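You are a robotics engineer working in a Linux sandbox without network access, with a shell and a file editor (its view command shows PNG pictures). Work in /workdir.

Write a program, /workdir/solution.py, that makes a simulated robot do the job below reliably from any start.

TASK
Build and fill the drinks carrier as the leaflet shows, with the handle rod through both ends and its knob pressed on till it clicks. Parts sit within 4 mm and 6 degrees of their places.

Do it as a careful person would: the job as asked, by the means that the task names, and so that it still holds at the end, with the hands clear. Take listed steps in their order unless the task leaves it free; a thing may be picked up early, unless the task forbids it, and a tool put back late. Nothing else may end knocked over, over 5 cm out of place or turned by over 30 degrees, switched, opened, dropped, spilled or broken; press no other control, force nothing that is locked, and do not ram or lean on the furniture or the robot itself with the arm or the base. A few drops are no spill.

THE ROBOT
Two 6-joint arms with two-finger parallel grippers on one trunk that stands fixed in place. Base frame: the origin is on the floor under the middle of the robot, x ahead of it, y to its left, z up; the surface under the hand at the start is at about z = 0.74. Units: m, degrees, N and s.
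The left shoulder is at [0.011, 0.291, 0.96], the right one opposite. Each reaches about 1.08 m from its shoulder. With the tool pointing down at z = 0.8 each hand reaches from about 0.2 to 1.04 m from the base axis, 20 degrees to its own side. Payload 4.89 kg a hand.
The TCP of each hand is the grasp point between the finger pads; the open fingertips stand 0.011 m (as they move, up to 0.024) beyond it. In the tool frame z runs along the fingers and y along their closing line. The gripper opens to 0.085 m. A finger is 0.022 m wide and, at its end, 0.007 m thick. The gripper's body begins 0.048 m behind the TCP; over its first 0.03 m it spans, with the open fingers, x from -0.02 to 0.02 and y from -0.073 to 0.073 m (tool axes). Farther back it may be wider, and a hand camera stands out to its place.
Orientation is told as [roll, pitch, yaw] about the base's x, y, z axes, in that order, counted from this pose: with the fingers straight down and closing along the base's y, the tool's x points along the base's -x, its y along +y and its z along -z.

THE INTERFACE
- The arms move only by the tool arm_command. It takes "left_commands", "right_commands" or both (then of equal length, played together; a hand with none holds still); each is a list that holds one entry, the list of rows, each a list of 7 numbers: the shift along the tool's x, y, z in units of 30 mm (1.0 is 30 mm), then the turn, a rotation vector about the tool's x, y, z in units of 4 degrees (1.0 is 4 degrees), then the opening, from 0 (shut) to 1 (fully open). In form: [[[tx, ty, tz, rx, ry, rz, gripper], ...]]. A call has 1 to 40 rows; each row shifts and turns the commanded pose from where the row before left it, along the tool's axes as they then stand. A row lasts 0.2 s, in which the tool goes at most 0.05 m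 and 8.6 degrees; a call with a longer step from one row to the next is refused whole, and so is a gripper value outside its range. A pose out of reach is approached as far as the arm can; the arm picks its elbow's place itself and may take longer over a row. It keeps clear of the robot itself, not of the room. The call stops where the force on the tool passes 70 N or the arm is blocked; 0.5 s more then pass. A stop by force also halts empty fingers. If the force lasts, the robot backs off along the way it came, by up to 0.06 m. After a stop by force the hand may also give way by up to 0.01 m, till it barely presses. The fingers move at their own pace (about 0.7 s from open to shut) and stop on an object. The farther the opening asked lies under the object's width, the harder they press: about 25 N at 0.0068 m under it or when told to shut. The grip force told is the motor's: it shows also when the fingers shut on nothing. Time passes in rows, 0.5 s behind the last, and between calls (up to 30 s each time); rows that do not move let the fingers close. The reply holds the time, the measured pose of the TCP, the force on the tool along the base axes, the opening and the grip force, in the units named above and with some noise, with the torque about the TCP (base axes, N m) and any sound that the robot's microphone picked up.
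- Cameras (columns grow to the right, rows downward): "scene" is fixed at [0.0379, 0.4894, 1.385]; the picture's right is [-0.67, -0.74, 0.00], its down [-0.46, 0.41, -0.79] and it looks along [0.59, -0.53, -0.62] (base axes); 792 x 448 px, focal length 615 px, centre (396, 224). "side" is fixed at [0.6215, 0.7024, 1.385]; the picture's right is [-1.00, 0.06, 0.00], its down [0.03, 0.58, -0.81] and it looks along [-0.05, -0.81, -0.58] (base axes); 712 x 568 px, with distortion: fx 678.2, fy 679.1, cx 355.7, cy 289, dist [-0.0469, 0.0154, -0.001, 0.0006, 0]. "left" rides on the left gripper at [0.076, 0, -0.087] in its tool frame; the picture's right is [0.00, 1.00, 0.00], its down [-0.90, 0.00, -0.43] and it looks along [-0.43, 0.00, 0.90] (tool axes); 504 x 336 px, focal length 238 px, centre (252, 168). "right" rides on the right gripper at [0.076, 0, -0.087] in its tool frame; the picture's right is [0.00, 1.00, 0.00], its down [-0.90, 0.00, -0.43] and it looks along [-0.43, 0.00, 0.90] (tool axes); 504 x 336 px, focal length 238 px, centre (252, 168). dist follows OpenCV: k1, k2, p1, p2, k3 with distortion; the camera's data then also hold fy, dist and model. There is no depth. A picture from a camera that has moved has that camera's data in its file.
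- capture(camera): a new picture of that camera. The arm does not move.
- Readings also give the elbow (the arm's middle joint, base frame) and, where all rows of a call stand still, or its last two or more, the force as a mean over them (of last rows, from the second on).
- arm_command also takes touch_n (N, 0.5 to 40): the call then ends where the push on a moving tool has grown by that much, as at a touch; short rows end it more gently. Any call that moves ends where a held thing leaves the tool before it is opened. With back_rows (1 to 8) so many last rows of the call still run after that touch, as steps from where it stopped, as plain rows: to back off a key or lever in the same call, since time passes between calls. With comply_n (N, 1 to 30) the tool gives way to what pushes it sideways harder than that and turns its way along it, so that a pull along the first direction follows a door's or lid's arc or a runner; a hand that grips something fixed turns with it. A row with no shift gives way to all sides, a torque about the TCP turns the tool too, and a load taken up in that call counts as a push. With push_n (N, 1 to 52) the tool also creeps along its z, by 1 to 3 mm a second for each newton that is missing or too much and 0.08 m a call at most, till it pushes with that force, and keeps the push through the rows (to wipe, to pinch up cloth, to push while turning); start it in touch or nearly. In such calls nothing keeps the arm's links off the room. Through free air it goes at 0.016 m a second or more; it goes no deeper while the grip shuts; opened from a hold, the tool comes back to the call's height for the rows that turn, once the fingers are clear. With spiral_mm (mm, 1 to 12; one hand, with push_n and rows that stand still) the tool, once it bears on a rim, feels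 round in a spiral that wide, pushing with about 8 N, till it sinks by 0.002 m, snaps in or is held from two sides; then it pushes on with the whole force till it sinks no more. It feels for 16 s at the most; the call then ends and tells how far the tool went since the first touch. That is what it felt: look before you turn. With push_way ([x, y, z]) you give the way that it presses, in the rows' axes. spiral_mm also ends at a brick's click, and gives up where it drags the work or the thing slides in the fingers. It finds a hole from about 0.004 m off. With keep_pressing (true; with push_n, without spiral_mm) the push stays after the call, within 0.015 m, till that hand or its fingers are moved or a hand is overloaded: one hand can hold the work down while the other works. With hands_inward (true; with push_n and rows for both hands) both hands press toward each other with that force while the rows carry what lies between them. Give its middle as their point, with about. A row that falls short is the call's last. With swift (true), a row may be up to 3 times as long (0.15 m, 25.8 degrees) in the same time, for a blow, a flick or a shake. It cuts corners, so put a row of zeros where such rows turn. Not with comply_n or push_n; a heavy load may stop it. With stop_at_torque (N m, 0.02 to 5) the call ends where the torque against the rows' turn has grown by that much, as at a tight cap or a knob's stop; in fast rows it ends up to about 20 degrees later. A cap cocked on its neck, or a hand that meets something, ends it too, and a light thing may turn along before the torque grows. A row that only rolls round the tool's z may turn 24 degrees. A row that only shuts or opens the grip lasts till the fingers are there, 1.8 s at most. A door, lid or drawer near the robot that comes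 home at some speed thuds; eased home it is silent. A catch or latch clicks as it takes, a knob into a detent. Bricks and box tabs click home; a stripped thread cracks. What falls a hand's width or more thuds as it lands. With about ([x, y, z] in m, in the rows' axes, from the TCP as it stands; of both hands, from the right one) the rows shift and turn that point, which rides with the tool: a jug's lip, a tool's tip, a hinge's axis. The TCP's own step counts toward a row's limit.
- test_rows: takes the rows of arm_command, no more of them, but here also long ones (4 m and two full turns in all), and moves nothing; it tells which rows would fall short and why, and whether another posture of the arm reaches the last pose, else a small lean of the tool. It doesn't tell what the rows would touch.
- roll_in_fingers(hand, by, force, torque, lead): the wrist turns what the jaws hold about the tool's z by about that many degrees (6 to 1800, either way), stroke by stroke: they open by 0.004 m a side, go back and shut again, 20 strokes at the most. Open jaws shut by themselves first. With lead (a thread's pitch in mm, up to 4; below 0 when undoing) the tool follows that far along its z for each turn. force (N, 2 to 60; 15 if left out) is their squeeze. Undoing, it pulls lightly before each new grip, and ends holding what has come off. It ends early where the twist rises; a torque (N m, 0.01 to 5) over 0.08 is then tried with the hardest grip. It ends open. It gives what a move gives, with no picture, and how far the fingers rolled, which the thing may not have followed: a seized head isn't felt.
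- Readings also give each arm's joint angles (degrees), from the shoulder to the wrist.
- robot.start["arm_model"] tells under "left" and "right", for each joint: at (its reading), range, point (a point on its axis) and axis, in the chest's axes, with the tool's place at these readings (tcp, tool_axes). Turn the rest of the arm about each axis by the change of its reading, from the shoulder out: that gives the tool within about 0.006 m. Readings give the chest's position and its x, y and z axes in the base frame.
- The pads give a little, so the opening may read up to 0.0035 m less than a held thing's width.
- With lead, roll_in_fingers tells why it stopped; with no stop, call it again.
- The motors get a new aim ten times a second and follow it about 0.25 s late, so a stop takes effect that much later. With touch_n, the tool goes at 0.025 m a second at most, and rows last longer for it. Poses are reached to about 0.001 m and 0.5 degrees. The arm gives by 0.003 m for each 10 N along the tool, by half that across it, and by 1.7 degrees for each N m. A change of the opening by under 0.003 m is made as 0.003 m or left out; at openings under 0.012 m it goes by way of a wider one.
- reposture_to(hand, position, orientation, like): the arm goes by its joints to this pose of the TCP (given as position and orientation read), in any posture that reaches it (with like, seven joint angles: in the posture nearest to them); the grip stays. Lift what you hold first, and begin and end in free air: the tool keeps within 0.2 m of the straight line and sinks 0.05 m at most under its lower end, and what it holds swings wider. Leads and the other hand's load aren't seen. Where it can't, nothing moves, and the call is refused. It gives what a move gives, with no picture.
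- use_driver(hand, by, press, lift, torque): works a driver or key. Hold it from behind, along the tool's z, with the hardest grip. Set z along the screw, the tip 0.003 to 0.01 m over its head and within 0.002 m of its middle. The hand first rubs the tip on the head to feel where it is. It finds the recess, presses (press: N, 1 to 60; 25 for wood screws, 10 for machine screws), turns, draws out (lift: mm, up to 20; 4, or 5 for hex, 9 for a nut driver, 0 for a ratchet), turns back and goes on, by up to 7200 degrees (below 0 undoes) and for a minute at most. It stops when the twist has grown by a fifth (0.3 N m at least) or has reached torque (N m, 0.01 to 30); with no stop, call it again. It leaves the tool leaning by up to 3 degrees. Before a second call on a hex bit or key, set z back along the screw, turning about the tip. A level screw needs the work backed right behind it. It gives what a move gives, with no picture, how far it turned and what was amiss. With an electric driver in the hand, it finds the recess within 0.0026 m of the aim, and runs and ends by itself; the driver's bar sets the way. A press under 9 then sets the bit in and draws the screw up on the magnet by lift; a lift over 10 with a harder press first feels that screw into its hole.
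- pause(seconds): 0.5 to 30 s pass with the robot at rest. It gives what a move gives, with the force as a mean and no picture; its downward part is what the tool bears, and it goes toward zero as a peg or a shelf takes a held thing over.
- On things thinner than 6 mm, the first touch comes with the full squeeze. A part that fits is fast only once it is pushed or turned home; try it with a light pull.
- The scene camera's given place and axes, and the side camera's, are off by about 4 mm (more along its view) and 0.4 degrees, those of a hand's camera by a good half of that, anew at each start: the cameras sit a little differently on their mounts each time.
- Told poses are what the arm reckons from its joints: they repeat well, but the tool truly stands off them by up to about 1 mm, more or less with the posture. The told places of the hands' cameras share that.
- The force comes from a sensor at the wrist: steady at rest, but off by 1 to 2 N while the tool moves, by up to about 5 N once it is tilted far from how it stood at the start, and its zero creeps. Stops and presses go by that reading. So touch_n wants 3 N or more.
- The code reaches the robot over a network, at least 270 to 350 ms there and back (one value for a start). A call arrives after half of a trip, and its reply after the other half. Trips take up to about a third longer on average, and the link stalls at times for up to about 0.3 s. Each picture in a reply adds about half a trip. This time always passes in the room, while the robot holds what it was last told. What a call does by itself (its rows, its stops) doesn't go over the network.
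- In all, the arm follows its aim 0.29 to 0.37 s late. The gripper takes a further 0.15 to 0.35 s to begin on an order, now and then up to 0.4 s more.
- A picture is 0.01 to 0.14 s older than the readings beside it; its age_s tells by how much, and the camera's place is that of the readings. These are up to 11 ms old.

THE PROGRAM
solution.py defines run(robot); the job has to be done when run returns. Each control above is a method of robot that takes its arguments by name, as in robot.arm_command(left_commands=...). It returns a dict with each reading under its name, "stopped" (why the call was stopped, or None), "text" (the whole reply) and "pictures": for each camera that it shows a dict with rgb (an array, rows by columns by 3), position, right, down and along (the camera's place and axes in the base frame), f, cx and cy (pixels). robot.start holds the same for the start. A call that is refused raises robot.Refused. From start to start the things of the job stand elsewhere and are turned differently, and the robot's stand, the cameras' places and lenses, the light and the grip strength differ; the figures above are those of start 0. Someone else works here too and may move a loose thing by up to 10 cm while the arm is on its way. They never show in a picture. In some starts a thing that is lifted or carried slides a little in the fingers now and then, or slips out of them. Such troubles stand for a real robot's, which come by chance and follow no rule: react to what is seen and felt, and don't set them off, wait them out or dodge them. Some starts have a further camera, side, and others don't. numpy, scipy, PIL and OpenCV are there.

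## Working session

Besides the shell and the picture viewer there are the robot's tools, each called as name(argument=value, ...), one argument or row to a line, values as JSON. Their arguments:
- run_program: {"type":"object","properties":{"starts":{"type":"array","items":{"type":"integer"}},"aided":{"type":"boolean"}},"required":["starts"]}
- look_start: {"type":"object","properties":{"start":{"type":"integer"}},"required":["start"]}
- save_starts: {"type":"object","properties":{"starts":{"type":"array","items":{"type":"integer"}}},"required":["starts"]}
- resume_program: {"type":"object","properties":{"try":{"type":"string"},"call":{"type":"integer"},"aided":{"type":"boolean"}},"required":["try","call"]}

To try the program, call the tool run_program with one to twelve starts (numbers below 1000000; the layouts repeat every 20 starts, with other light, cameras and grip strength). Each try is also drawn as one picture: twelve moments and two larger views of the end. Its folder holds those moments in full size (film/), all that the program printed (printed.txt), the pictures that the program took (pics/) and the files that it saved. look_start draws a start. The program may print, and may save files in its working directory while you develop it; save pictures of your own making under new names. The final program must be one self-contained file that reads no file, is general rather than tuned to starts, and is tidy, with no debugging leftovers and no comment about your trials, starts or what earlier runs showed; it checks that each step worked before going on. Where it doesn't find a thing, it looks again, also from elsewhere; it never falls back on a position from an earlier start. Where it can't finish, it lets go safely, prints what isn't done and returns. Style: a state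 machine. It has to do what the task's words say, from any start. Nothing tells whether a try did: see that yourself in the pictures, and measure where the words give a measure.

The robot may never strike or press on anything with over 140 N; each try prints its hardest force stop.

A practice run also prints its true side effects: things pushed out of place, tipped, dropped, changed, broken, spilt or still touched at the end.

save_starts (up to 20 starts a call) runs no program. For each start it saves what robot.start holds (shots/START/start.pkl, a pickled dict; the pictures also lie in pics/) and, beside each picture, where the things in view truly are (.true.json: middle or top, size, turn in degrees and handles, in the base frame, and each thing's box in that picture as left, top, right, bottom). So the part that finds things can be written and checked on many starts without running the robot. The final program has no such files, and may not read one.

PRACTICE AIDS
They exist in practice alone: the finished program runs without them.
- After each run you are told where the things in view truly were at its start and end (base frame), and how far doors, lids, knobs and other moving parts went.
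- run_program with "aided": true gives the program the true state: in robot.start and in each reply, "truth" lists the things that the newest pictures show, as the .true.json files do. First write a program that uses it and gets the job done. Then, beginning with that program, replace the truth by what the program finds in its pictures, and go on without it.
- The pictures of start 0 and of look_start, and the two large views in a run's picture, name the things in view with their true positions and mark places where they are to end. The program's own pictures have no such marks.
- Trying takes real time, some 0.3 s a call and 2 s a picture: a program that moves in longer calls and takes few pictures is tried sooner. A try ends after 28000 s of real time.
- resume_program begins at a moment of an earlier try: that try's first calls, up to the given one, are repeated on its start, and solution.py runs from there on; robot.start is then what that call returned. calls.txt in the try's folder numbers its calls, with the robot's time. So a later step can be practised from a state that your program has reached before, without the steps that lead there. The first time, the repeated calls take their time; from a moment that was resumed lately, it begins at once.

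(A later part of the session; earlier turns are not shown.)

```bash
cd /workdir/dev; cat p5_cell.py; cat p4_arm.py
```

```text
# ---------------------------------------------------------------- moving and looking

OVERHEAD = TABLE + 0.19
ARM_ROOM = 0.035
SURE = 0.0005
ROOM = np.array([[-1.2, -0.735], [0.53, 0.92]])
RESTS = (0.42, 0.48, 1.12, 0), (0.33, 0.6, 1.15, 30), (0.2, 0.68, 1.15, 60), (0.5, 0.6, 1.3, 0)
VIEWPOINTS = list(itertools.product((0.22, 0.29, 0.38), range(-180, 180, 30), (-55, -40, -20, 0, 20, 40, 58)))


def pruned(start, way):
    """The way without its pauses, but for one at each corner."""
    stops = [start] + [at for last, at in zip([start] + way, way) if np.abs(at - last).max() > 1e-6]
    kept = []
    for before, at, after in zip(stops, stops[1:], stops[2:] + stops[-1:]):
        kept += [at] * (1 if unit((at - before)[:3, 3]) @ unit((after - at)[:3, 3]) > 0.9 else 2)
    return kept or [start]


class Trouble(Exception):
    """A step did not work; the message tells why."""


class Blocked(Trouble):
    """No clear way was found; nothing has moved."""


class Workcell:
    """The two arms among the bodies. The site is the point between the boards; the arms keep to the ROOM round it."""

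    def __init__(self, robot, bodies):
        self.robot, self.bodies = robot, bodies
        self.arms = [Arm(name, robot.start) for name in ("left", "right")]
        self.heard, self.site = "", np.array([0.45, 0.08])

    def other(self, arm):
        return self.arms[arm is self.arms[0]]

    def known(self, *but):
        return [b for b in self.bodies if b.pose is not None and b not in but]

    def skin(self, arm, tool, gap, ignore=()):
        points = hand_shape(round(1000 * gap)).skin
        if arm.held and arm.held not in ignore:
            points = np.vstack([points, apply(arm.grip, arm.held.shape.skin)])
        return apply(tool, points)

    def leeway(self, links, skin):
        """How far the links and the hand's skin stay inside the room."""
        ends = [end[:2] + k * radius for *both, radius in links for end in both for k in (-1, 1)]
        points = np.vstack([skin[:, :2], ends]) - self.site
        return min((points - ROOM[0]).min(), (ROOM[1] - points).min())

    def clearance(self, arm, tool, gap, ignore=()):
        """How far the arm, with its hand and load, stays from the table, the walls and the bodies; -1 out of reach."""
        _, _, links, reaches = arm.posture(tool)
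        if not reaches:
            return -1.0
        skin, spheres = self.skin(arm, tool, gap, ignore), link_points(links[:3])
        points, radii = np.vstack([skin, spheres[:, :3]]), np.append(np.zeros(len(skin)), spheres[:, 3] + 0.01)
        return min((points[:, 2] - radii).min() - TABLE, self.leeway(links, skin),
                   *(b.shape.clearance(apply(inverse(b.pose), points), radii) for b in self.known(arm.held, *ignore)))

    def spacing(self, arm, tool, beside=None, hands=True):
        """How far the arm stays from the other one, whose tool stands where it is or at `beside`."""
        other = self.other(arm)
        tools = {arm: tool, other: other.pose if beside is None else beside}
        spheres = {a: link_points(a.posture(t)[2]) for a, t in tools.items()}
        a, b = spheres.values()
        gaps = [(np.linalg.norm(a[:, None, :3] - b[:, :3], axis=2) - a[:, None, 3] - b[:, 3]).min()]
        for one, two in ((arm, other), (other, arm)):
            skin = self.skin(one, tools[one], one.gap)[::3] if hands else np.zeros((0, 3))
            points, radii = np.vstack([skin, spheres[one][:, :3]]), np.append(np.zeros(len(skin)), spheres[one][:, 3])
            gaps.append(hand_shape(round(1000 * two.gap)).clearance(apply(inverse(tools[two]), points), radii))
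        return min(gaps)

    def play(self, ways, **options):
        """Runs arms along their ways, which are lists of poses. Returns why the robot stopped, or None."""
        count, stopped = max(map(len, ways.values())), None
        for first in range(0, count, 40):
            piece = {arm: (way + way[-1:] * count)[first:min(first + 40, count)] for arm, way in ways.items()}
            commands = {f"{arm.name}_commands": [arm.rows(way)] for arm, way in piece.items()}
            try:
                reply = self.robot.arm_command(**commands, **options)
            except self.robot.Refused as refusal:
                raise Trouble(f"a move was refused ({refusal})")
            stopped = reply["stopped"]
            self.heard += reply["text"]
            for arm in self.arms:
                arm.read(reply)
            for arm, way in piece.items():
                arm.aim = arm.pose if stopped else way[-1]
            for arm in self.arms:
                if arm.held and arm.gap < 0.0015:
                    lost, arm.held = arm.held, None
                    lost.lose()
                    raise Trouble(f"the {lost.name} slipped out of the fingers")
            if stopped:
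                break
        return stopped

    def glide(self, ways):
        """A move through free air."""
        stopped = self.play({arm: way + way[-1:] for arm, way in ways.items()})
        for arm, way in ways.items():
            distance, angle = apart(arm.pose, way[-1])
            if distance > 0.0015 or angle > 0.7:
                arm.aim = arm.pose
            if stopped or distance > 0.012 or angle > 3:
                raise Trouble(f"the {arm.name} arm fell short ({stopped})")

    def move(self, arm, goal, step=0.02):
        self.glide({arm: arm.line(arm.aim, goal, step)})

    def settle(self, arm, goal):
        """Goes to a near goal and takes out what the readings show it to be missed by."""
        self.move(arm, goal, 0.012)
        for _ in range(2):
            distance, angle = apart(arm.pose, goal)
            if distance > 0.0005 or angle > 0.25:
                arm.aim = arm.pose
                self.glide({arm: [goal]})

    def feel(self, arm, goal, step=0.0015, force=4):
        """Goes slowly toward the goal till the tool touches something. Returns why it stopped, or None."""
        return self.play({arm: arm.line(arm.aim, goal, step, 3)}, touch_n=force)

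    def fingers(self, arm, opening):
        if opening != arm.opening:
            arm.opening = opening
            self.play({arm: [arm.aim]})

    def headroom(self, arm, tool):
        """How far the hand and its load stand above the height that clears every loose thing."""
        return self.skin(arm, tool, arm.gap)[:, 2].min() - OVERHEAD

    def rise(self, arm):
        """Lifts a hand out from among the things."""
        if self.headroom(arm, arm.pose) < -0.005:
            off = withdrawn(arm.pose, 0.04)
            top = shifted(off, Z * max(0, -self.headroom(arm, off)))
            self.glide({arm: pruned(arm.aim, arm.line(arm.aim, off, 0.012) + arm.line(off, top, 0.025))})

    def route(self, arm, goal, alone=False):
        """A clear way up, across above everything loose, and down to the goal; None if there is none."""
        step = 0.03 if arm.held else 0.045
        room = min(0.02, self.spacing(arm, arm.aim) - 0.003)

        def leg(a, b, least):
            way = arm.line(a, b, step)
            if all(self.clearance(arm, at, arm.gap) > least and (alone or self.spacing(arm, at) > room)
                   for at in way[::-1]):
                return way + way[-1:]

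        def tops(at):
            rise = -self.headroom(arm, at)
            first = withdrawn(at, np.clip(rise, 0, 0.05))
            return first, [shifted(first, Z * (max(0, rise - 0.05) + more)) for more in (0, 0.05, 0.11)]

        (off, starts), (on, ends) = tops(arm.aim), tops(goal)
        leave, arrive = leg(arm.aim, off, -0.5), leg(on, goal, 0.001)
        if not leave or not arrive:
            return None
        ups = [(at, way) for at in starts if (way := leg(off, at, -0.5))]
        downs = [(at, way) for at in ends if (way := leg(at, on, 0.002))]
        pairs = sorted(itertools.product(ups, downs), key=lambda pair: len(pair[0][1]) + len(pair[1][1]))
        for (start, up), (end, down) in pairs:
            if across := leg(start, end, 0.014):
                return pruned(arm.aim, leave + up + across + down + arrive)
        for (start, up), (end, down) in pairs[:1]:
            for x, y, z, like in itertools.product((0.45, 0.33, 0.58), (0.3, 0.5, 0.1), (1.12, 1.27), (start, end)):
                via = pose((x, y * arm.side, z), like[:3, :3])
                if (to := leg(start, via, 0.014)) and (fro := leg(via, end, 0.014)):
                    return pruned(arm.aim, leave + up + to + fro + down + arrive)
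        return None

    def travel(self, arm, goal):
        way = self.route(arm, goal)
        if way is None and not self.other(arm).held and (wanted := self.route(arm, goal, alone=True)):
            self.make_room(arm, wanted)
            way = self.route(arm, goal)
        if way is None:
            raise Blocked(f"there is no clear way for the {arm.name} arm")
        self.glide({arm: way})

    def rests(self, arm):
        """Places out of the way, the nearest first."""
        tools = [tool_pose((x, self.site[1] + y * arm.side, z), yaw * arm.side) for x, y, z, yaw in RESTS]
        return [tool for tool in tools if self.leeway(arm.posture(tool)[2], self.skin(arm, tool, FULL_GAP)) > 0.02]

    def make_room(self, arm, tools):
        """Takes the other arm aside if it is in the way of these tool poses."""
        other = self.other(arm)
        for least in (ARM_ROOM, 0.022):
            for rest in [other.pose] + self.rests(other):
                if all(self.spacing(arm, tool, rest) > least for tool in tools):
                    if apart(rest, other.pose)[0] < 0.001:
                        return
                    if way := self.route(other, rest):
                        return self.glide({other: way})
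        raise Blocked(f"the {other.name} arm cannot get out of the way")

    def snap(self, arm):
        return View(self.robot.capture(camera=arm.name)["pictures"][arm.name], arm, self.arms)

    def free(self, arm, tool, besides=(None,)):
        """Whether a hand can stand there to look, well clear of the things and of the other tool at `besides`."""
        return (arm.posture(tool)[3] and self.headroom(arm, tool) > -0.05
                and all(self.spacing(arm, tool, beside) > ARM_ROOM + 0.01 for beside in besides)
                and self.clearance(arm, tool, arm.gap) > 0.03)

    def visit(self, arm, tools):
        """A picture from the first of these tool poses that the arm can get to, in a list; else an empty list."""
        for tool in tools:
            way = self.route(arm, tool)
            if way and self.in_reach(arm, way):
                self.glide({arm: way})
                return [self.snap(arm)]
        return []

    def observe(self, arm, guesses, views=(), besides=(None,), most=2):
        """Adds pictures from the places that tell most about the first guess's pose, relative to the second's."""
        other, (body, at, _, _) = self.other(arm), guesses[0]
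        marks = apply(at, body.shape.landmarks)
        points, ways = np.repeat(marks, 3, axis=0), np.tile(np.eye(3), (len(marks), 1))
        moves = np.hstack([sign * leverage(guess.frame, points, ways) for sign, guess in zip((1, -1), guesses)])

        @functools.cache
        def gain(k):
            return Sight(arm, {arm: tools[k], other: other.pose}).information(guesses, self.known(), True)

        def doubt(information):
            return np.sqrt(np.trace(moves @ np.linalg.solve(information, moves.T)) / len(marks))

        views, tools, here = list(views), [arm.pose], self.free(arm, arm.pose, besides)
        gathered = np.diag(np.concatenate([guess.spread for guess in guesses]) ** -2)
        gathered = gathered + sum(view.information(guesses, self.known(), view is not views[0]) for view in views)
        if here and doubt(gathered + gain(0)) < 2 * SURE:
            views, gathered, most = views + [self.snap(arm)], gathered + gain(0), most - (most > 1)
            if doubt(gathered) < SURE:
                return views
        tools += [tool for distance, yaw, pitch in VIEWPOINTS
                  if self.free(arm, tool := looking_at(marks.mean(0), distance, yaw, pitch, 0.2), besides)]
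        for _ in range(most):
            ranked = sorted(range(1, len(tools)),
                            key=lambda k: doubt(gathered + gain(k)) * (1 + apart(arm.aim, tools[k])[1] / 600))
            for view in self.visit(arm, [tools[k] for k in ranked if apart(arm.aim, tools[k])[0] > 0.02]):
                views.append(view)
                gathered = gathered + view.information(guesses, self.known(), True)
            if doubt(gathered) < SURE:
                break
        return views

    def in_reach(self, arm, way):
        """Asks the robot whether it would follow this way."""
        some = way[::-1][::len(way) // 40 + 1][::-1]
        return "every row is in reach" in self.robot.test_rows(**{f"{arm.name}_commands": [arm.rows(some)]})["text"]


# ---------------------------------------------------------------- the arms

ROW_SHIFT, ROW_TURN = 0.03, np.radians(4.0)


class Arm:
    """One arm with its hand: what it reads, what it was last told, and its kinematics."""

    def __init__(self, name, start):
        self.name = name
        self.side = 1 if name == "left" else -1
        model = start["arm_model"][name]
        p, axis = np.array(model["point"]) + start["chest position"], np.array(model["axis"])
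        lateral = axis[1]
        self.base = p[0]
        self.offsets = [float((p[i] - p[0]) @ lateral) for i in (1, 3, 5)]
        self.upper, self.fore = (np.linalg.norm(np.cross(p[b] - p[a], lateral)) for a, b in ((1, 3), (3, 4)))
        wrist_to_tool = np.array(model["tcp"]) + start["chest position"] - p[5]
        self.wrist, self.tool = abs(wrist_to_tool @ axis[5]), abs(wrist_to_tool @ axis[6])
        picture = start["pictures"][name]
        self.focal, self.centre = picture["f"], np.array([picture["cx"], picture["cy"]]) - 0.5
        self.size = np.array(picture["rgb"].shape[1::-1])
        self.mount = np.eye(4)
        self.tool_offset, self.camera_offset = np.zeros(3), np.zeros(3)
        self.held = self.grip = None
        self.read(start)
        self.aim = self.pose
        self.opening = min(self.gap, FULL_GAP)

    def read(self, reply):
        get = lambda key: reply[f"{self.name}_{key}"]
        self.reading = pose(get("position"), Rotation.from_euler("xyz", get("orientation"), True).as_matrix() @ DOWN)
        self.gap, self.force = get("finger_gap"), np.array(get("ft_force"))
        if self.held:
            self.held.pose = self.pose @ self.grip

    @property
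    def pose(self):
        return shifted(self.reading, self.tool_offset)

    def posture(self, tool):
        """The arm's bearing, the wrist's twist, the links as (end, end, radius), and whether it reaches."""
        z = tool[:3, 2]
        centre = tool[:3, 3] - self.tool * z
        out = centre - self.base
        bearing = np.arctan2(out[1], out[0]) - np.arcsin(np.clip(self.offsets[2] / np.hypot(*out[:2]), -1, 1))
        ahead = np.array([np.cos(bearing), np.sin(bearing), 0])
        lateral = np.array([-np.sin(bearing), np.cos(bearing), 0])
        forward = unit(np.cross(z, lateral))
        twisted = np.degrees(np.arctan2(tool[:3, 0] @ np.cross(z, forward), -tool[:3, 0] @ forward))
        wrist = centre - self.wrist * forward
        run, rise = (wrist - self.base) @ ahead, wrist[2] - self.base[2]
        span = np.hypot(run, rise)
        lift = np.arctan2(rise, run) + np.arccos(np.clip(
            (span ** 2 + self.upper ** 2 - self.fore ** 2) / (2 * span * self.upper), -1, 1))
        elbow = self.base + self.upper * (np.cos(lift) * ahead + np.sin(lift) * Z)
        upper, fore = self.offsets[0] * lateral, self.offsets[1] * lateral
        outward = self.side * lateral
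        hinge = wrist + (self.offsets[1] - self.offsets[2]) * lateral
        links = [(tool[:3, 3] - 0.2 * z, centre - 0.025 * z, 0.042), (centre, wrist - 0.025 * forward, 0.042),
                 (wrist, hinge + 0.025 * outward, 0.042), (hinge, elbow + fore, 0.045),
                 (elbow + fore, elbow + upper, 0.062), (elbow + upper, self.base + upper, 0.058)]
        reaches = (0.16 < span < self.upper + self.fore - 0.015 and run > 0.1 and abs(twisted) < 173
                   and abs(z @ lateral) < 0.9 and np.cross(forward, lateral) @ unit(wrist - elbow) < 0.64)
        return np.degrees(bearing), twisted, links, reaches

    def lean_and_yaw(self, tool):
        """The tool's orientation as a lean from straight down and a yaw that keeps the wrist within its range."""
        axis = np.cross(-Z, tool[:3, 2])
        lean = unit(axis) * np.arctan2(np.linalg.norm(axis), -tool[2, 2])
        yaw = heading(-Rotation.from_rotvec(-lean).apply(tool[:3, 0]))
        bearing, twisted = self.posture(tool)[:2]
        return np.append(lean, np.radians(bearing + twisted + wrap(yaw - bearing - twisted)))

    def line(self, start, goal, step, turn_step=7.5):
        """Poses on the straight way from start to goal."""
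        a, b = self.lean_and_yaw(start), self.lean_and_yaw(goal)
        angle = np.degrees(np.linalg.norm(b[:3] - a[:3]) + abs(b[3] - a[3]))
        count = int(max(apart(start, goal)[0] / step, angle / turn_step)) + 1
        way = []
        for t in np.arange(1, count + 1) / count:
            c = a + t * (b - a)
            way.append(pose(start[:3, 3] + t * (goal - start)[:3, 3],
                            Rotation.from_rotvec(c[:3]).as_matrix() @ turn(Z, np.degrees(c[3])) @ DOWN))
        return way

    def rows(self, way):
        steps = [difference(a, b) for a, b in zip([self.aim] + way, way)]
        gripper = float(np.clip(self.opening / FULL_GAP, 0, 1))
        return [[*map(float, d[:3] / ROW_SHIFT), *map(float, d[3:] / ROW_TURN), gripper] for d in steps]


def link_points(links):
    """Spheres (centre and radius) that fill the links."""
    return np.vstack([np.column_stack([np.linspace(a, b, int(np.linalg.norm(b - a) / 0.025) + 2),
                                       np.full(int(np.linalg.norm(b - a) / 0.025) + 2, r)]) for a, b, r in links])


def tool_pose(place, yaw=0.0, pitch=0.0):
    """The tool pointing down, pitched about its closing line (positive: the camera rises) and then yawed."""
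    return pose(place, turn(Z, yaw) @ turn(Y, pitch) @ DOWN)


def withdrawn(tool, by):
    """The tool moved as steeply upward as it can go without shifting along its closing line."""
    return shifted(tool, by * unit(Z - tool[2, 1] * tool[:3, 1]))


def looking_at(point, distance, yaw, pitch, row=0.0):
    """The tool pose that shows a point at that distance, `row` focal lengths above the picture's middle."""
    tool = tool_pose((0, 0, 0), yaw, pitch)
    return shifted(tool, point - apply(tool @ CAMERA, distance * unit(np.array([0, -row, 1.0]))))
```

```bash
cd /workdir/dev; cat p6_job.py
```

```text
# ---------------------------------------------------------------- the parts, their grips and their places

Grip = collections.namedtuple("Grip", "tool width opening cost slanted", defaults=[False])
Stop = collections.namedtuple("Stop", "back yaw within")
SEATED = Stop(0, 0, None)
KNOB_ON_ROD = pose(SHAFT * Z, turn(X, 180))
SAG = 0.0007
ENDS = 2 * KNOB_RADIUS, 0.042
QUARTERS = 0, 90, 180, 270


class Part(Body):
    """A thing to be built in.

    turns: the poses in which it looks the same. rests: the orientations in which it can lie. holds: the grips that
    can seat it; rescues: further grips, for when it has fallen. seats: its possible poses in the carrier. stops: its
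    way in, told as distances back from the seat along `way`; where a stop has a `within`, the part is looked at
    till it is that near to its aim. blur: a look that differs less from what was expected is averaged with it.
    """

    def __init__(self, name, shape, colour, turns, rests, holds, rescues, seats, way, stops, blur=0):
        super().__init__(name, shape, colour)
        self.turns, self.rests, self.holds, self.rescues = turns, rests, holds, rescues
        self.seats, self.way, self.stops, self.blur = seats, way, stops, blur
        self.seat, self.error = None, 0
        self.searches = self.picks = self.reseats = 0
        self.places, self.missed = [], []

    def before(self, seat, stop):
        return seat @ pose(-stop.back * self.way, turn(Z, stop.yaw))

    def laid(self, spot, axes):
        """Its pose when it lies on a spot, tipped from these axes into the nearest of its rests."""
        up = axes @ max((rest[2] for rest in self.rests), key=lambda up: up @ axes[2])
        axes = Rotation.align_vectors([Z], [up])[0].as_matrix() @ axes
        middle = axes @ self.shape.bounds.mean(0)
        return pose(spot - np.append(middle[:2], (self.shape.vertices @ axes[2]).min()), axes)

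    def lose(self):
        super().lose()
        self.seat, self.spread = None, LOOSE


def backed(tool, grip, by):
    """The tool on its way to or from a grip: along the fingers if the grip is slanted, else steeply upward."""
    return tool @ pose(-by * Z) if grip.slanted else withdrawn(tool, by)


def rolls(step):
    return [spin(Z, angle) for angle in range(0, 360, step)]


def across(along, above, yaw, pitch=0):
    """A tool pose that meets a part's z axis from the side."""
    return spin(Y, -90) @ tool_pose((along, 0, above), yaw, pitch)


def divider(name, colour, half, slot_side, yaw, holds, stops):
    """holds: the tool's offset along the plate, its height and its pitch, the best first."""
    faces = DIVIDER_THICKNESS, 0.016
    holds = [Grip(tool_pose((-offset, 0, height), 0, pitch), *faces, 0.15 * i)
             for i, (offset, height, pitch) in enumerate(holds)]
    rescues = [Grip(spin(X, 90 + roll) @ tool_pose((x, 0, height + 0.00012 * abs(pitch)), yaw, pitch),
                    width, 0.069, 0.02 * abs(pitch) + 0.1 * abs(roll))
               for roll, height, width in ((0, 0.0167, DIVIDER_HEIGHT), (-22, 0.007, 0.0585), (22, 0.007, 0.0585))
               for x in np.outer((-1, 1), (0.02, 0.035, 0.05, half - 0.005)).flat
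               for yaw in (0, 180) for pitch in (0, -20, 20, -40, 40)]
    edges = (0, 0.032, (-0.045, 0.045)), (180, 0.032, (-0.04, 0.04)), (90, half, (0,)), (-90, half, (0,))
    rescues += [Grip(spin(Y, side) @ tool_pose((x, 0, top), yaw, pitch), *faces, 0)
                for side, top, xs in edges for x in xs for yaw in (0, 180) for pitch in (-40, 0, 40)]
    return Part(name, divider_shape(half, slot_side), colour, rolls(180), [np.eye(3), turn(X, 90), turn(X, -90)],
                holds, rescues, [upright(0, 0, FLOOR + DIVIDER_HEIGHT / 2, yaw)], -Z, stops)


def bottle(name, colour, diagonal):
    holds = [Grip(tool_pose((0, 0, BOTTLE_HEIGHT - 0.008), 0, pitch) @ pose(-0.0095 * Z),
                  2 * CAP_RADIUS, 0.046, 0.06 * abs(pitch)) for pitch in (0, -22, 22)]
    rescues = [Grip(across(along, above, yaw, pitch), 2 * BOTTLE_RADIUS, 0.066, 0.01 * abs(pitch) + 20 * above)
               for along in (0.025, 0.05) for above in (0.002, 0.012) for yaw in (0, 180) for pitch in (0, -25, 25)]
    return Part(name, bottle_shape(), colour, rolls(30), [np.eye(3), turn(Y, 90)], holds, rescues,
                [pose(k * CELL * [1, diagonal, 0] + FLOOR * Z) for k in (-1, 1)], -Z,
                [Stop(0.185, 0, 0.008), Stop(0.08, 0, 0.004), Stop(0.012, 0, 0.003)], blur=0.003)


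def rod():
    holds = [Grip(across(-0.014, above, yaw, pitch), *ENDS, 0.001 * yaw + 30 * above + 0.005 * abs(pitch))
             for above in (0.006, 0.0125) for yaw in (0, 180) for pitch in (0, -18, 18)]
    rescues = [Grip(across(along, 0.0175, yaw, pitch), 0.016, 0.03, 0.01 * abs(pitch))
               for along in (0.045, 0.08, 0.12) for yaw in (0, 180) for pitch in (0, -25, 25)]
    seats = [lying(-k * HALF_LENGTH, 0, HOLE_HEIGHT, 90 - 90 * k) for k in (-1, 1)]
    stops = [Stop(SHAFT + PEG + 0.02, 0, 0.005), Stop(SHAFT + 0.004, 0, 0.0015),
             Stop(0.05, 0, 0.002), Stop(0.014, 0, 0.0015)]
    return Part("handle rod", rod_shape(), "dark wood", rolls(15), [turn(Y, 90)], holds, rescues, seats, Z, stops)


def knob():
    holds = [Grip(across(-0.0125, 0, yaw, pitch) @ pose(-(0.019 + 0.00003 * abs(pitch)) * Z),
                  *ENDS, 0.002 * yaw + 0.03 * abs(pitch)) for yaw in (0, 180) for pitch in (0, -14, 14, -26, 26)]
    middle = pose(-KNOB / 2 * Z)
    rescues = [Grip(middle @ spin(X, end) @ tool_pose((0, 0, 0), 0, pitch) @ pose(-(0.018 + 0.00006 * abs(pitch)) * Z),
                    *ENDS, 0.01 * abs(pitch)) for end in (0, 180) for pitch in (0, -20, 20, -35, 35)]
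    rescues += [Grip(middle @ across(0, 0.019, yaw), KNOB, 0.036, 0) for yaw in (-90, 90)]
    return Part("end knob", knob_shape(), "dark wood", rolls(15), [np.eye(3), turn(X, 180), turn(Y, 90)],
                holds, rescues, [], Z, [Stop(PEG + 0.015, 0, 0.002), Stop(0.006, 0, None)])


# ---------------------------------------------------------------- planning

Pick = collections.namedtuple("Pick", "arm grip")


class Planner(Workcell):
    """Knows the things of the job, and chooses arms, grips and seats for the parts."""

    def __init__(self, robot):
        self.carrier = Body("carrier", carrier_shape())
        self.leaflet = Body("leaflet", leaflet_shape(), "print")
        self.handle_board = Body("handle board", board_shape((-0.055, 0.05), 0.009, 0.028))
        self.knob_board = Body("knob board", board_shape((0.03,), 0.015, 0.025))
        self.short = divider("short divider", "wood", 0.064, 1, 90,
                             [(0, 0.02, 0), (0, 0.035, 0), (0.025, 0.03, 0), (-0.025, 0.03, 0), (0.025, 0.035, 20)],
                             [Stop(0.185, 0, 0.008), Stop(0.055, 0, 0.0015)])
        self.long = divider("long divider", "dark wood", 0.07, -1, 0,
                            [(0.036, 0.035, 20), (0.042, 0.035, 12), (0.041, 0.035, 26), (0.027, 0.035, 0)],
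                            [Stop(0.185, 20, 0.008), Stop(0.074, 20, 0.0025), Stop(0.07, 0, None)])
        drinks = ("zobo bottle", "red", 1), ("kunu bottle", "yellow", -1)
        self.bottles = [bottle(*drink) for drink in drinks for _ in range(2)]
        self.rod, self.knob = rod(), knob()
        self.parts = [self.short, self.long, *self.bottles, self.rod, self.knob]
        self.furniture = [self.handle_board, self.knob_board, self.carrier, self.leaflet]
        trunk = Body("trunk", trunk_shape())
        trunk.pose = np.eye(4)
        super().__init__(robot, [trunk, self.carrier, self.leaflet, self.handle_board, self.knob_board, *self.parts])

    def free_seats(self, part):
        if part is self.knob:
            return [shifted(self.rod.seat, -SAG * Z) @ KNOB_ON_ROD]
        taken = [p.seat[:3, 3] for p in self.parts if p.seat is not None and p.name == part.name]
        return [s for s in part.seats if all(np.linalg.norm(s[:3, 3] - t) > 0.02 for t in taken)]

    def entered(self, part):
        """The free seat that a part is already on its way into, or None."""
        for seat in self.free_seats(part):
            within = inverse(self.carrier.pose @ seat) @ part.pose
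            alike = min(part.turns, key=lambda t: apart(t, within)[1])
            aside = (apply(within, part.shape.landmarks) - apply(alike, part.shape.landmarks))[:, :2]
            depth = part.stops[0].back + within[:3, 3] @ part.way
            if apart(alike, within)[1] < 20 and np.linalg.norm(aside, axis=1).min() < 0.012 and depth > 0.017:
                return seat @ alike
        return None

    def awkwardness(self, arm, tool):
        lean = np.degrees(np.arccos(np.clip(-tool[2, 2], -1, 1)))
        twisted = abs(arm.posture(tool)[1]) if lean < 64 else 180
        if twisted > 165:
            return np.inf
        return 0.003 * lean + 0.0005 * twisted + 0.01 * max(0, twisted - 140) + 0.5 * (0.6 - arm.side * tool[1, 3])

    def tightness(self, arm, tools, gaps, part):
        """A cost that grows as the hand comes near to things at these tool poses."""
        room = FAR
        for tool, gap in itertools.product(tools, gaps):
            room = min(room, self.clearance(arm, tool, gap, [part]))
            if room <= 0:
                return np.inf
        rests = self.rests(self.other(arm))
        if not any(all(self.spacing(arm, tool, rest) > 0.025 for tool in tools) for rest in rests):
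            return np.inf
        return max(0, 1 - room / 0.007)

    def pick_cost(self, arm, part, grip):
        tool = part.pose @ grip.tool
        tools = [backed(tool, grip, by) for by in (0, 0.015, 0.028, 0.04)]
        tools += [shifted(tools[-1], Z * up) for up in np.arange(0.015, max(0.04, OVERHEAD + 0.03 - tool[2, 3]), 0.02)]
        cost = self.tightness(arm, tools, (grip.opening, grip.width), part)
        if cost < np.inf and self.entered(part) is None \
                and any(self.gaps(part, lifted @ inverse(grip.tool)).min() < -0.002 for lifted in tools[3:]):
            return np.inf
        return cost + 0.5 * sum(np.abs(tool - failed).max() < 0.02 for failed in part.missed)

    def seating(self, arm, part, grip):
        """The cost and the pose in the carrier of the best seat for a part held like this."""
        seats = [seat @ t for seat in self.free_seats(part) for t in part.turns]
        least, best = np.inf, None
        costs = [self.awkwardness(arm, self.carrier.pose @ seat @ grip.tool) for seat in seats]
        for cost, k in sorted((cost, k) for k, cost in enumerate(costs)):
            if cost >= least:
                break
            tools = [part.before(self.carrier.pose @ seats[k], stop) @ grip.tool for stop in [SEATED] + part.stops]
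            cost += self.tightness(arm, tools + [withdrawn(tools[1], 0.06)], (grip.opening, grip.width), part)
            if part is self.knob and cost < least:
                cost += self.backing(self.other(arm), tools)[0]
            if cost < least:
                least, best = cost, seats[k]
        return least, best

    def backing(self, arm, beside):
        """The cost and the tool pose for shut fingers behind the rod's head, with the other tool at `beside`."""
        rod_pose = self.carrier.pose @ self.rod.seat
        tools = [rod_pose @ roll @ across(-HEAD - 0.011, 0.01, yaw) for roll in rolls(15) for yaw in (0, 180)]
        for cost, tool in sorted(((self.awkwardness(arm, tool), tool) for tool in tools), key=lambda c: c[0]):
            ends = tool, shifted(tool, -0.025 * rod_pose[:3, 2])
            crossed = arm.side * (beside[0][1, 3] - tool[1, 3]) > 0.12
            if cost < np.inf and not crossed and all(self.clearance(arm, end, 0, [self.rod]) > 0.006 for end in ends) \
                    and min(self.spacing(arm, end, b) for end in ends for b in beside) > ARM_ROOM + 0.01:
                return cost, tool
        return np.inf, None

    def best_pick(self, part, grips, later):
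        """The cheapest pick with one of these grips, or None; later(pick) is what it costs from there on."""
        arms, queue = self.arms, []
        sequel = functools.cache(lambda k, i: later(Pick(arms[k], grips[i])))
        for (k, arm), (i, grip), (j, t) in itertools.product(*map(enumerate, (arms, grips, part.turns))):
            tool = part.pose @ t @ grip.tool
            if (cost := grip.cost + self.awkwardness(arm, tool)) < np.inf:
                leans = tool[2, 2] > -0.97 and abs(tool[2, 1]) < 0.1
                queue += [(cost + 2 * slanted, 0, k, i, j, slanted) for slanted in {False, bool(leans)}]
        queue.sort()
        while queue:
            cost, stage, k, i, j, slanted = queue.pop(0)
            grip = grips[i]._replace(tool=part.turns[j] @ grips[i].tool, slanted=slanted)
            if stage == 2:
                return Pick(arms[k], grip)
            cost += sequel(k, i) if stage else self.pick_cost(arms[k], part, grip)
            if cost < np.inf:
                bisect.insort(queue, (cost, stage + 1, k, i, j, slanted))
        return None

    def plan_pick(self, part):
        """A pick that can seat the part, else one for a hand-over, else one that can put it elsewhere, else None."""
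        grips = part.holds + part.rescues
        return (self.best_pick(part, part.holds, lambda pick: self.seating(pick.arm, part, pick.grip)[0])
                or self.best_pick(part, grips, lambda pick: 0 if self.plan_meeting(part, pick) else np.inf)
                or self.best_pick(part, grips, lambda pick: next((0 for _ in self.ways_down(part, pick)), np.inf)))

    def ways_down(self, part, pick):
        """The tool poses that set a part, held like this, at home, on a board or beside one, but not where it lay."""
        (arm, grip), former = pick, np.array([part.centre(at)[:2] for at in part.places[1:] + [part.pose]])
        middles = [apply(board.pose, BOARD_TOP * Z) for board in (self.handle_board, self.knob_board)]
        besides = [np.append(self.site + offset, TABLE) for offset in ((0.27, -0.22), (0, 0.47))]
        others = [[part.laid(spot, turn(Z, yaw) @ rest) for spot in spots for rest in part.rests for yaw in QUARTERS]
                  for spots in (middles, besides)]
        for places in part.places[:1], *others:
            fresh = [at for at in places if np.linalg.norm(former - part.centre(at)[:2], axis=1).min() > 0.03]
            tools = [at @ t @ grip.tool for at in fresh if self.sits(part, at) for t in part.turns]
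            for cost, k in sorted((self.awkwardness(arm, tool), k) for k, tool in enumerate(tools)):
                ends = [withdrawn(tools[k], by) for by in (0, 0.04)]
                if cost < np.inf and self.tightness(arm, ends, (grip.opening,), part) < np.inf:
                    yield tools[k]

    def plan_meeting(self, part, given):
        """The other hand's pick, and the pose of the part in the air, for a hand-over; None if there is none."""
        (giver, first), taker = given, self.other(given.arm)
        for hold in sorted(part.holds, key=lambda grip: grip.cost):
            grips = [hold._replace(tool=t @ hold.tool) for t in part.turns]
            grips = [g for g in grips if -0.45 < g.tool[:3, 2] @ first.tool[:3, 2] < 0.55 and hands_clear(first, g)]
            if not grips or self.seating(taker, part, hold)[1] is None:
                continue
            options = []
            for grip, share in itertools.product(grips, (0.5, 0.38, 0.62)):
                between = unit(share * grip.tool[:3, 2] + (1 - share) * first.tool[:3, 2])
                level = Rotation.align_vectors([-Z], [between])[0]
                for x, yaw in itertools.product((0.42, 0.5, 0.58), range(0, 360, 20)):
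                    at = pose((x, 0, 1.04), turn(Z, yaw) @ level.as_matrix())
                    hands = (giver, at @ first.tool), (taker, at @ grip.tool)
                    cost = sum(self.awkwardness(arm, tool) + tool[1, 2] * arm.side for arm, tool in hands)
                    options.append((cost, at, grip))
            for cost, at, grip in sorted(options, key=lambda option: option[0])[:80]:
                ours, theirs = ([at @ g.tool @ pose(-back * Z) for back in (0, 0.09)] for g in (first, grip))
                if cost < np.inf and all(self.clearance(arm, tool, FULL_GAP, [part]) > 0.02
                                         for arm, tools in ((giver, ours), (taker, theirs)) for tool in tools) \
                        and all(self.spacing(giver, a, b, hands=False) > ARM_ROOM for a in ours for b in theirs):
                    return Pick(taker, grip), at
        return None

    def plan_push(self, part):
        """An arm, a tool pose with shut fingertips behind the part, and a shift to where a grip suits it; or None."""
        start, raised = part.pose, shifted(part.pose, 0.003 * Z)
        ahead = unit(start[:3, np.ptp(part.shape.landmarks, axis=0).argmax()] * [1, 1, 0] + 1e-6 * X)
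        rolls_aside = part.shape.profiles and abs(start[2, 2]) < 0.8
        least = min(-0.001, self.gaps(part, raised).min() - 0.001)
        for distance, angle, aside in itertools.product((0.025, 0.045, 0.07, 0.1, 0.14, 0.19),
                                                        (0, 180) if rolls_aside else QUARTERS, (0, -15, 15)):
            steps = np.outer(np.arange(0.01, distance + 0.016, 0.01), turn(Z, angle + aside) @ ahead)
            x, y = (part.middle + steps[-1])[:2] - self.site
            if not (-0.17 < x < 0.45 and abs(y) < 0.55) \
                    or any(self.gaps(part, shifted(raised, step)).min() < least for step in steps):
                continue
            flat = part.laid(np.append((part.middle + steps[-2])[:2], TABLE), start[:3, :3])
            try:
                part.pose = flat if self.gaps(part, flat).min() > -0.001 else shifted(start, steps[-2])
                suited = self.plan_pick(part)
            finally:
                part.pose = start
            for arm, tool in self.pushers(part, unit(steps[0])) if suited else ():
                if all(self.clearance(arm, shifted(tool, step), 0, [part]) > 0.001 for step in steps[::-1]):
                    return arm, tool, steps[-1] + 0.005 * unit(steps[0])
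        return None

    def pushers(self, part, way):
        """The arms and tool poses that can set shut fingertips low behind a part, to push it that way."""
        skin, options = apply(part.pose, part.shape.skin), []
        lane = skin[np.abs((skin - part.middle) @ np.cross(Z, way)) < 0.011]
        rear = lane[lane @ way < (lane @ way).min() + 0.004]
        spot = part.middle + way * ((rear[0] - part.middle) @ way - 0.018)
        for spot[2], yaw, pitch in itertools.product(np.arange(TABLE + 0.002, rear[:, 2].max() - 0.002, 0.0045),
                                                     QUARTERS, (0, -15, 15, -30, 30)):
            tool = tool_pose(spot + 0.011 * abs(np.sin(np.radians(pitch))) * Z, heading(way) + yaw, pitch)
            options += [(self.awkwardness(arm, tool) + 0.01 * abs(pitch), arm, tool) for arm in self.arms]
        for cost, arm, tool in sorted(options, key=lambda option: option[0]):
            tools = [shifted(tool, up * Z) @ pose(-fingertip(0) * Z) for up in (0, 0.02, 0.04, 0.08, 0.15)]
            if cost < np.inf and self.tightness(arm, tools, (0,), None) < np.inf:
                yield arm, tools[0]

    def gaps(self, body, at):
        """How far a body at that pose stays from the table and from each of the other bodies."""
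        skin = apply(at, body.shape.skin)
        others = [b.shape.clearance(apply(inverse(b.pose), skin)) for b in self.known(body)]
        return np.array([skin[:, 2].min() - TABLE, *others])

    def sits(self, body, at):
        """Whether a body could rest at that pose: on something, and not inside it."""
        taken = any(b.name == body.name and discrepancy(body, at, b.pose) <= 0.03 for b in self.known(body))
        return not taken and -0.0065 < self.gaps(body, at).min() < 0.006

    def rested(self, body, at):
        """A pose as seen, raised out of what the body lies on."""
        raised = [shifted(at, up * Z) for up in np.arange(0, 0.0045, 0.0005)]
        return max(raised, key=lambda up: np.minimum(0, self.gaps(body, up)).sum() - 0.4 * up[2, 3])


def hands_clear(first, second):
    """Whether a hand can come in along its axis to one grip while another keeps, opens and leaves the other."""
    for one, two in ((first, second), (second, first)):
        still = hand_shape(round(1000 * one.width))
        for back, gap in ((0, two.width), (0, two.opening), (0.02, two.opening), (0.04, two.opening)):
            between = inverse(one.tool) @ two.tool @ pose(-back * Z)
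            if still.clearance(apply(between, hand_shape(round(1000 * gap)).skin)) < 0.002:
                return False
    return True
```

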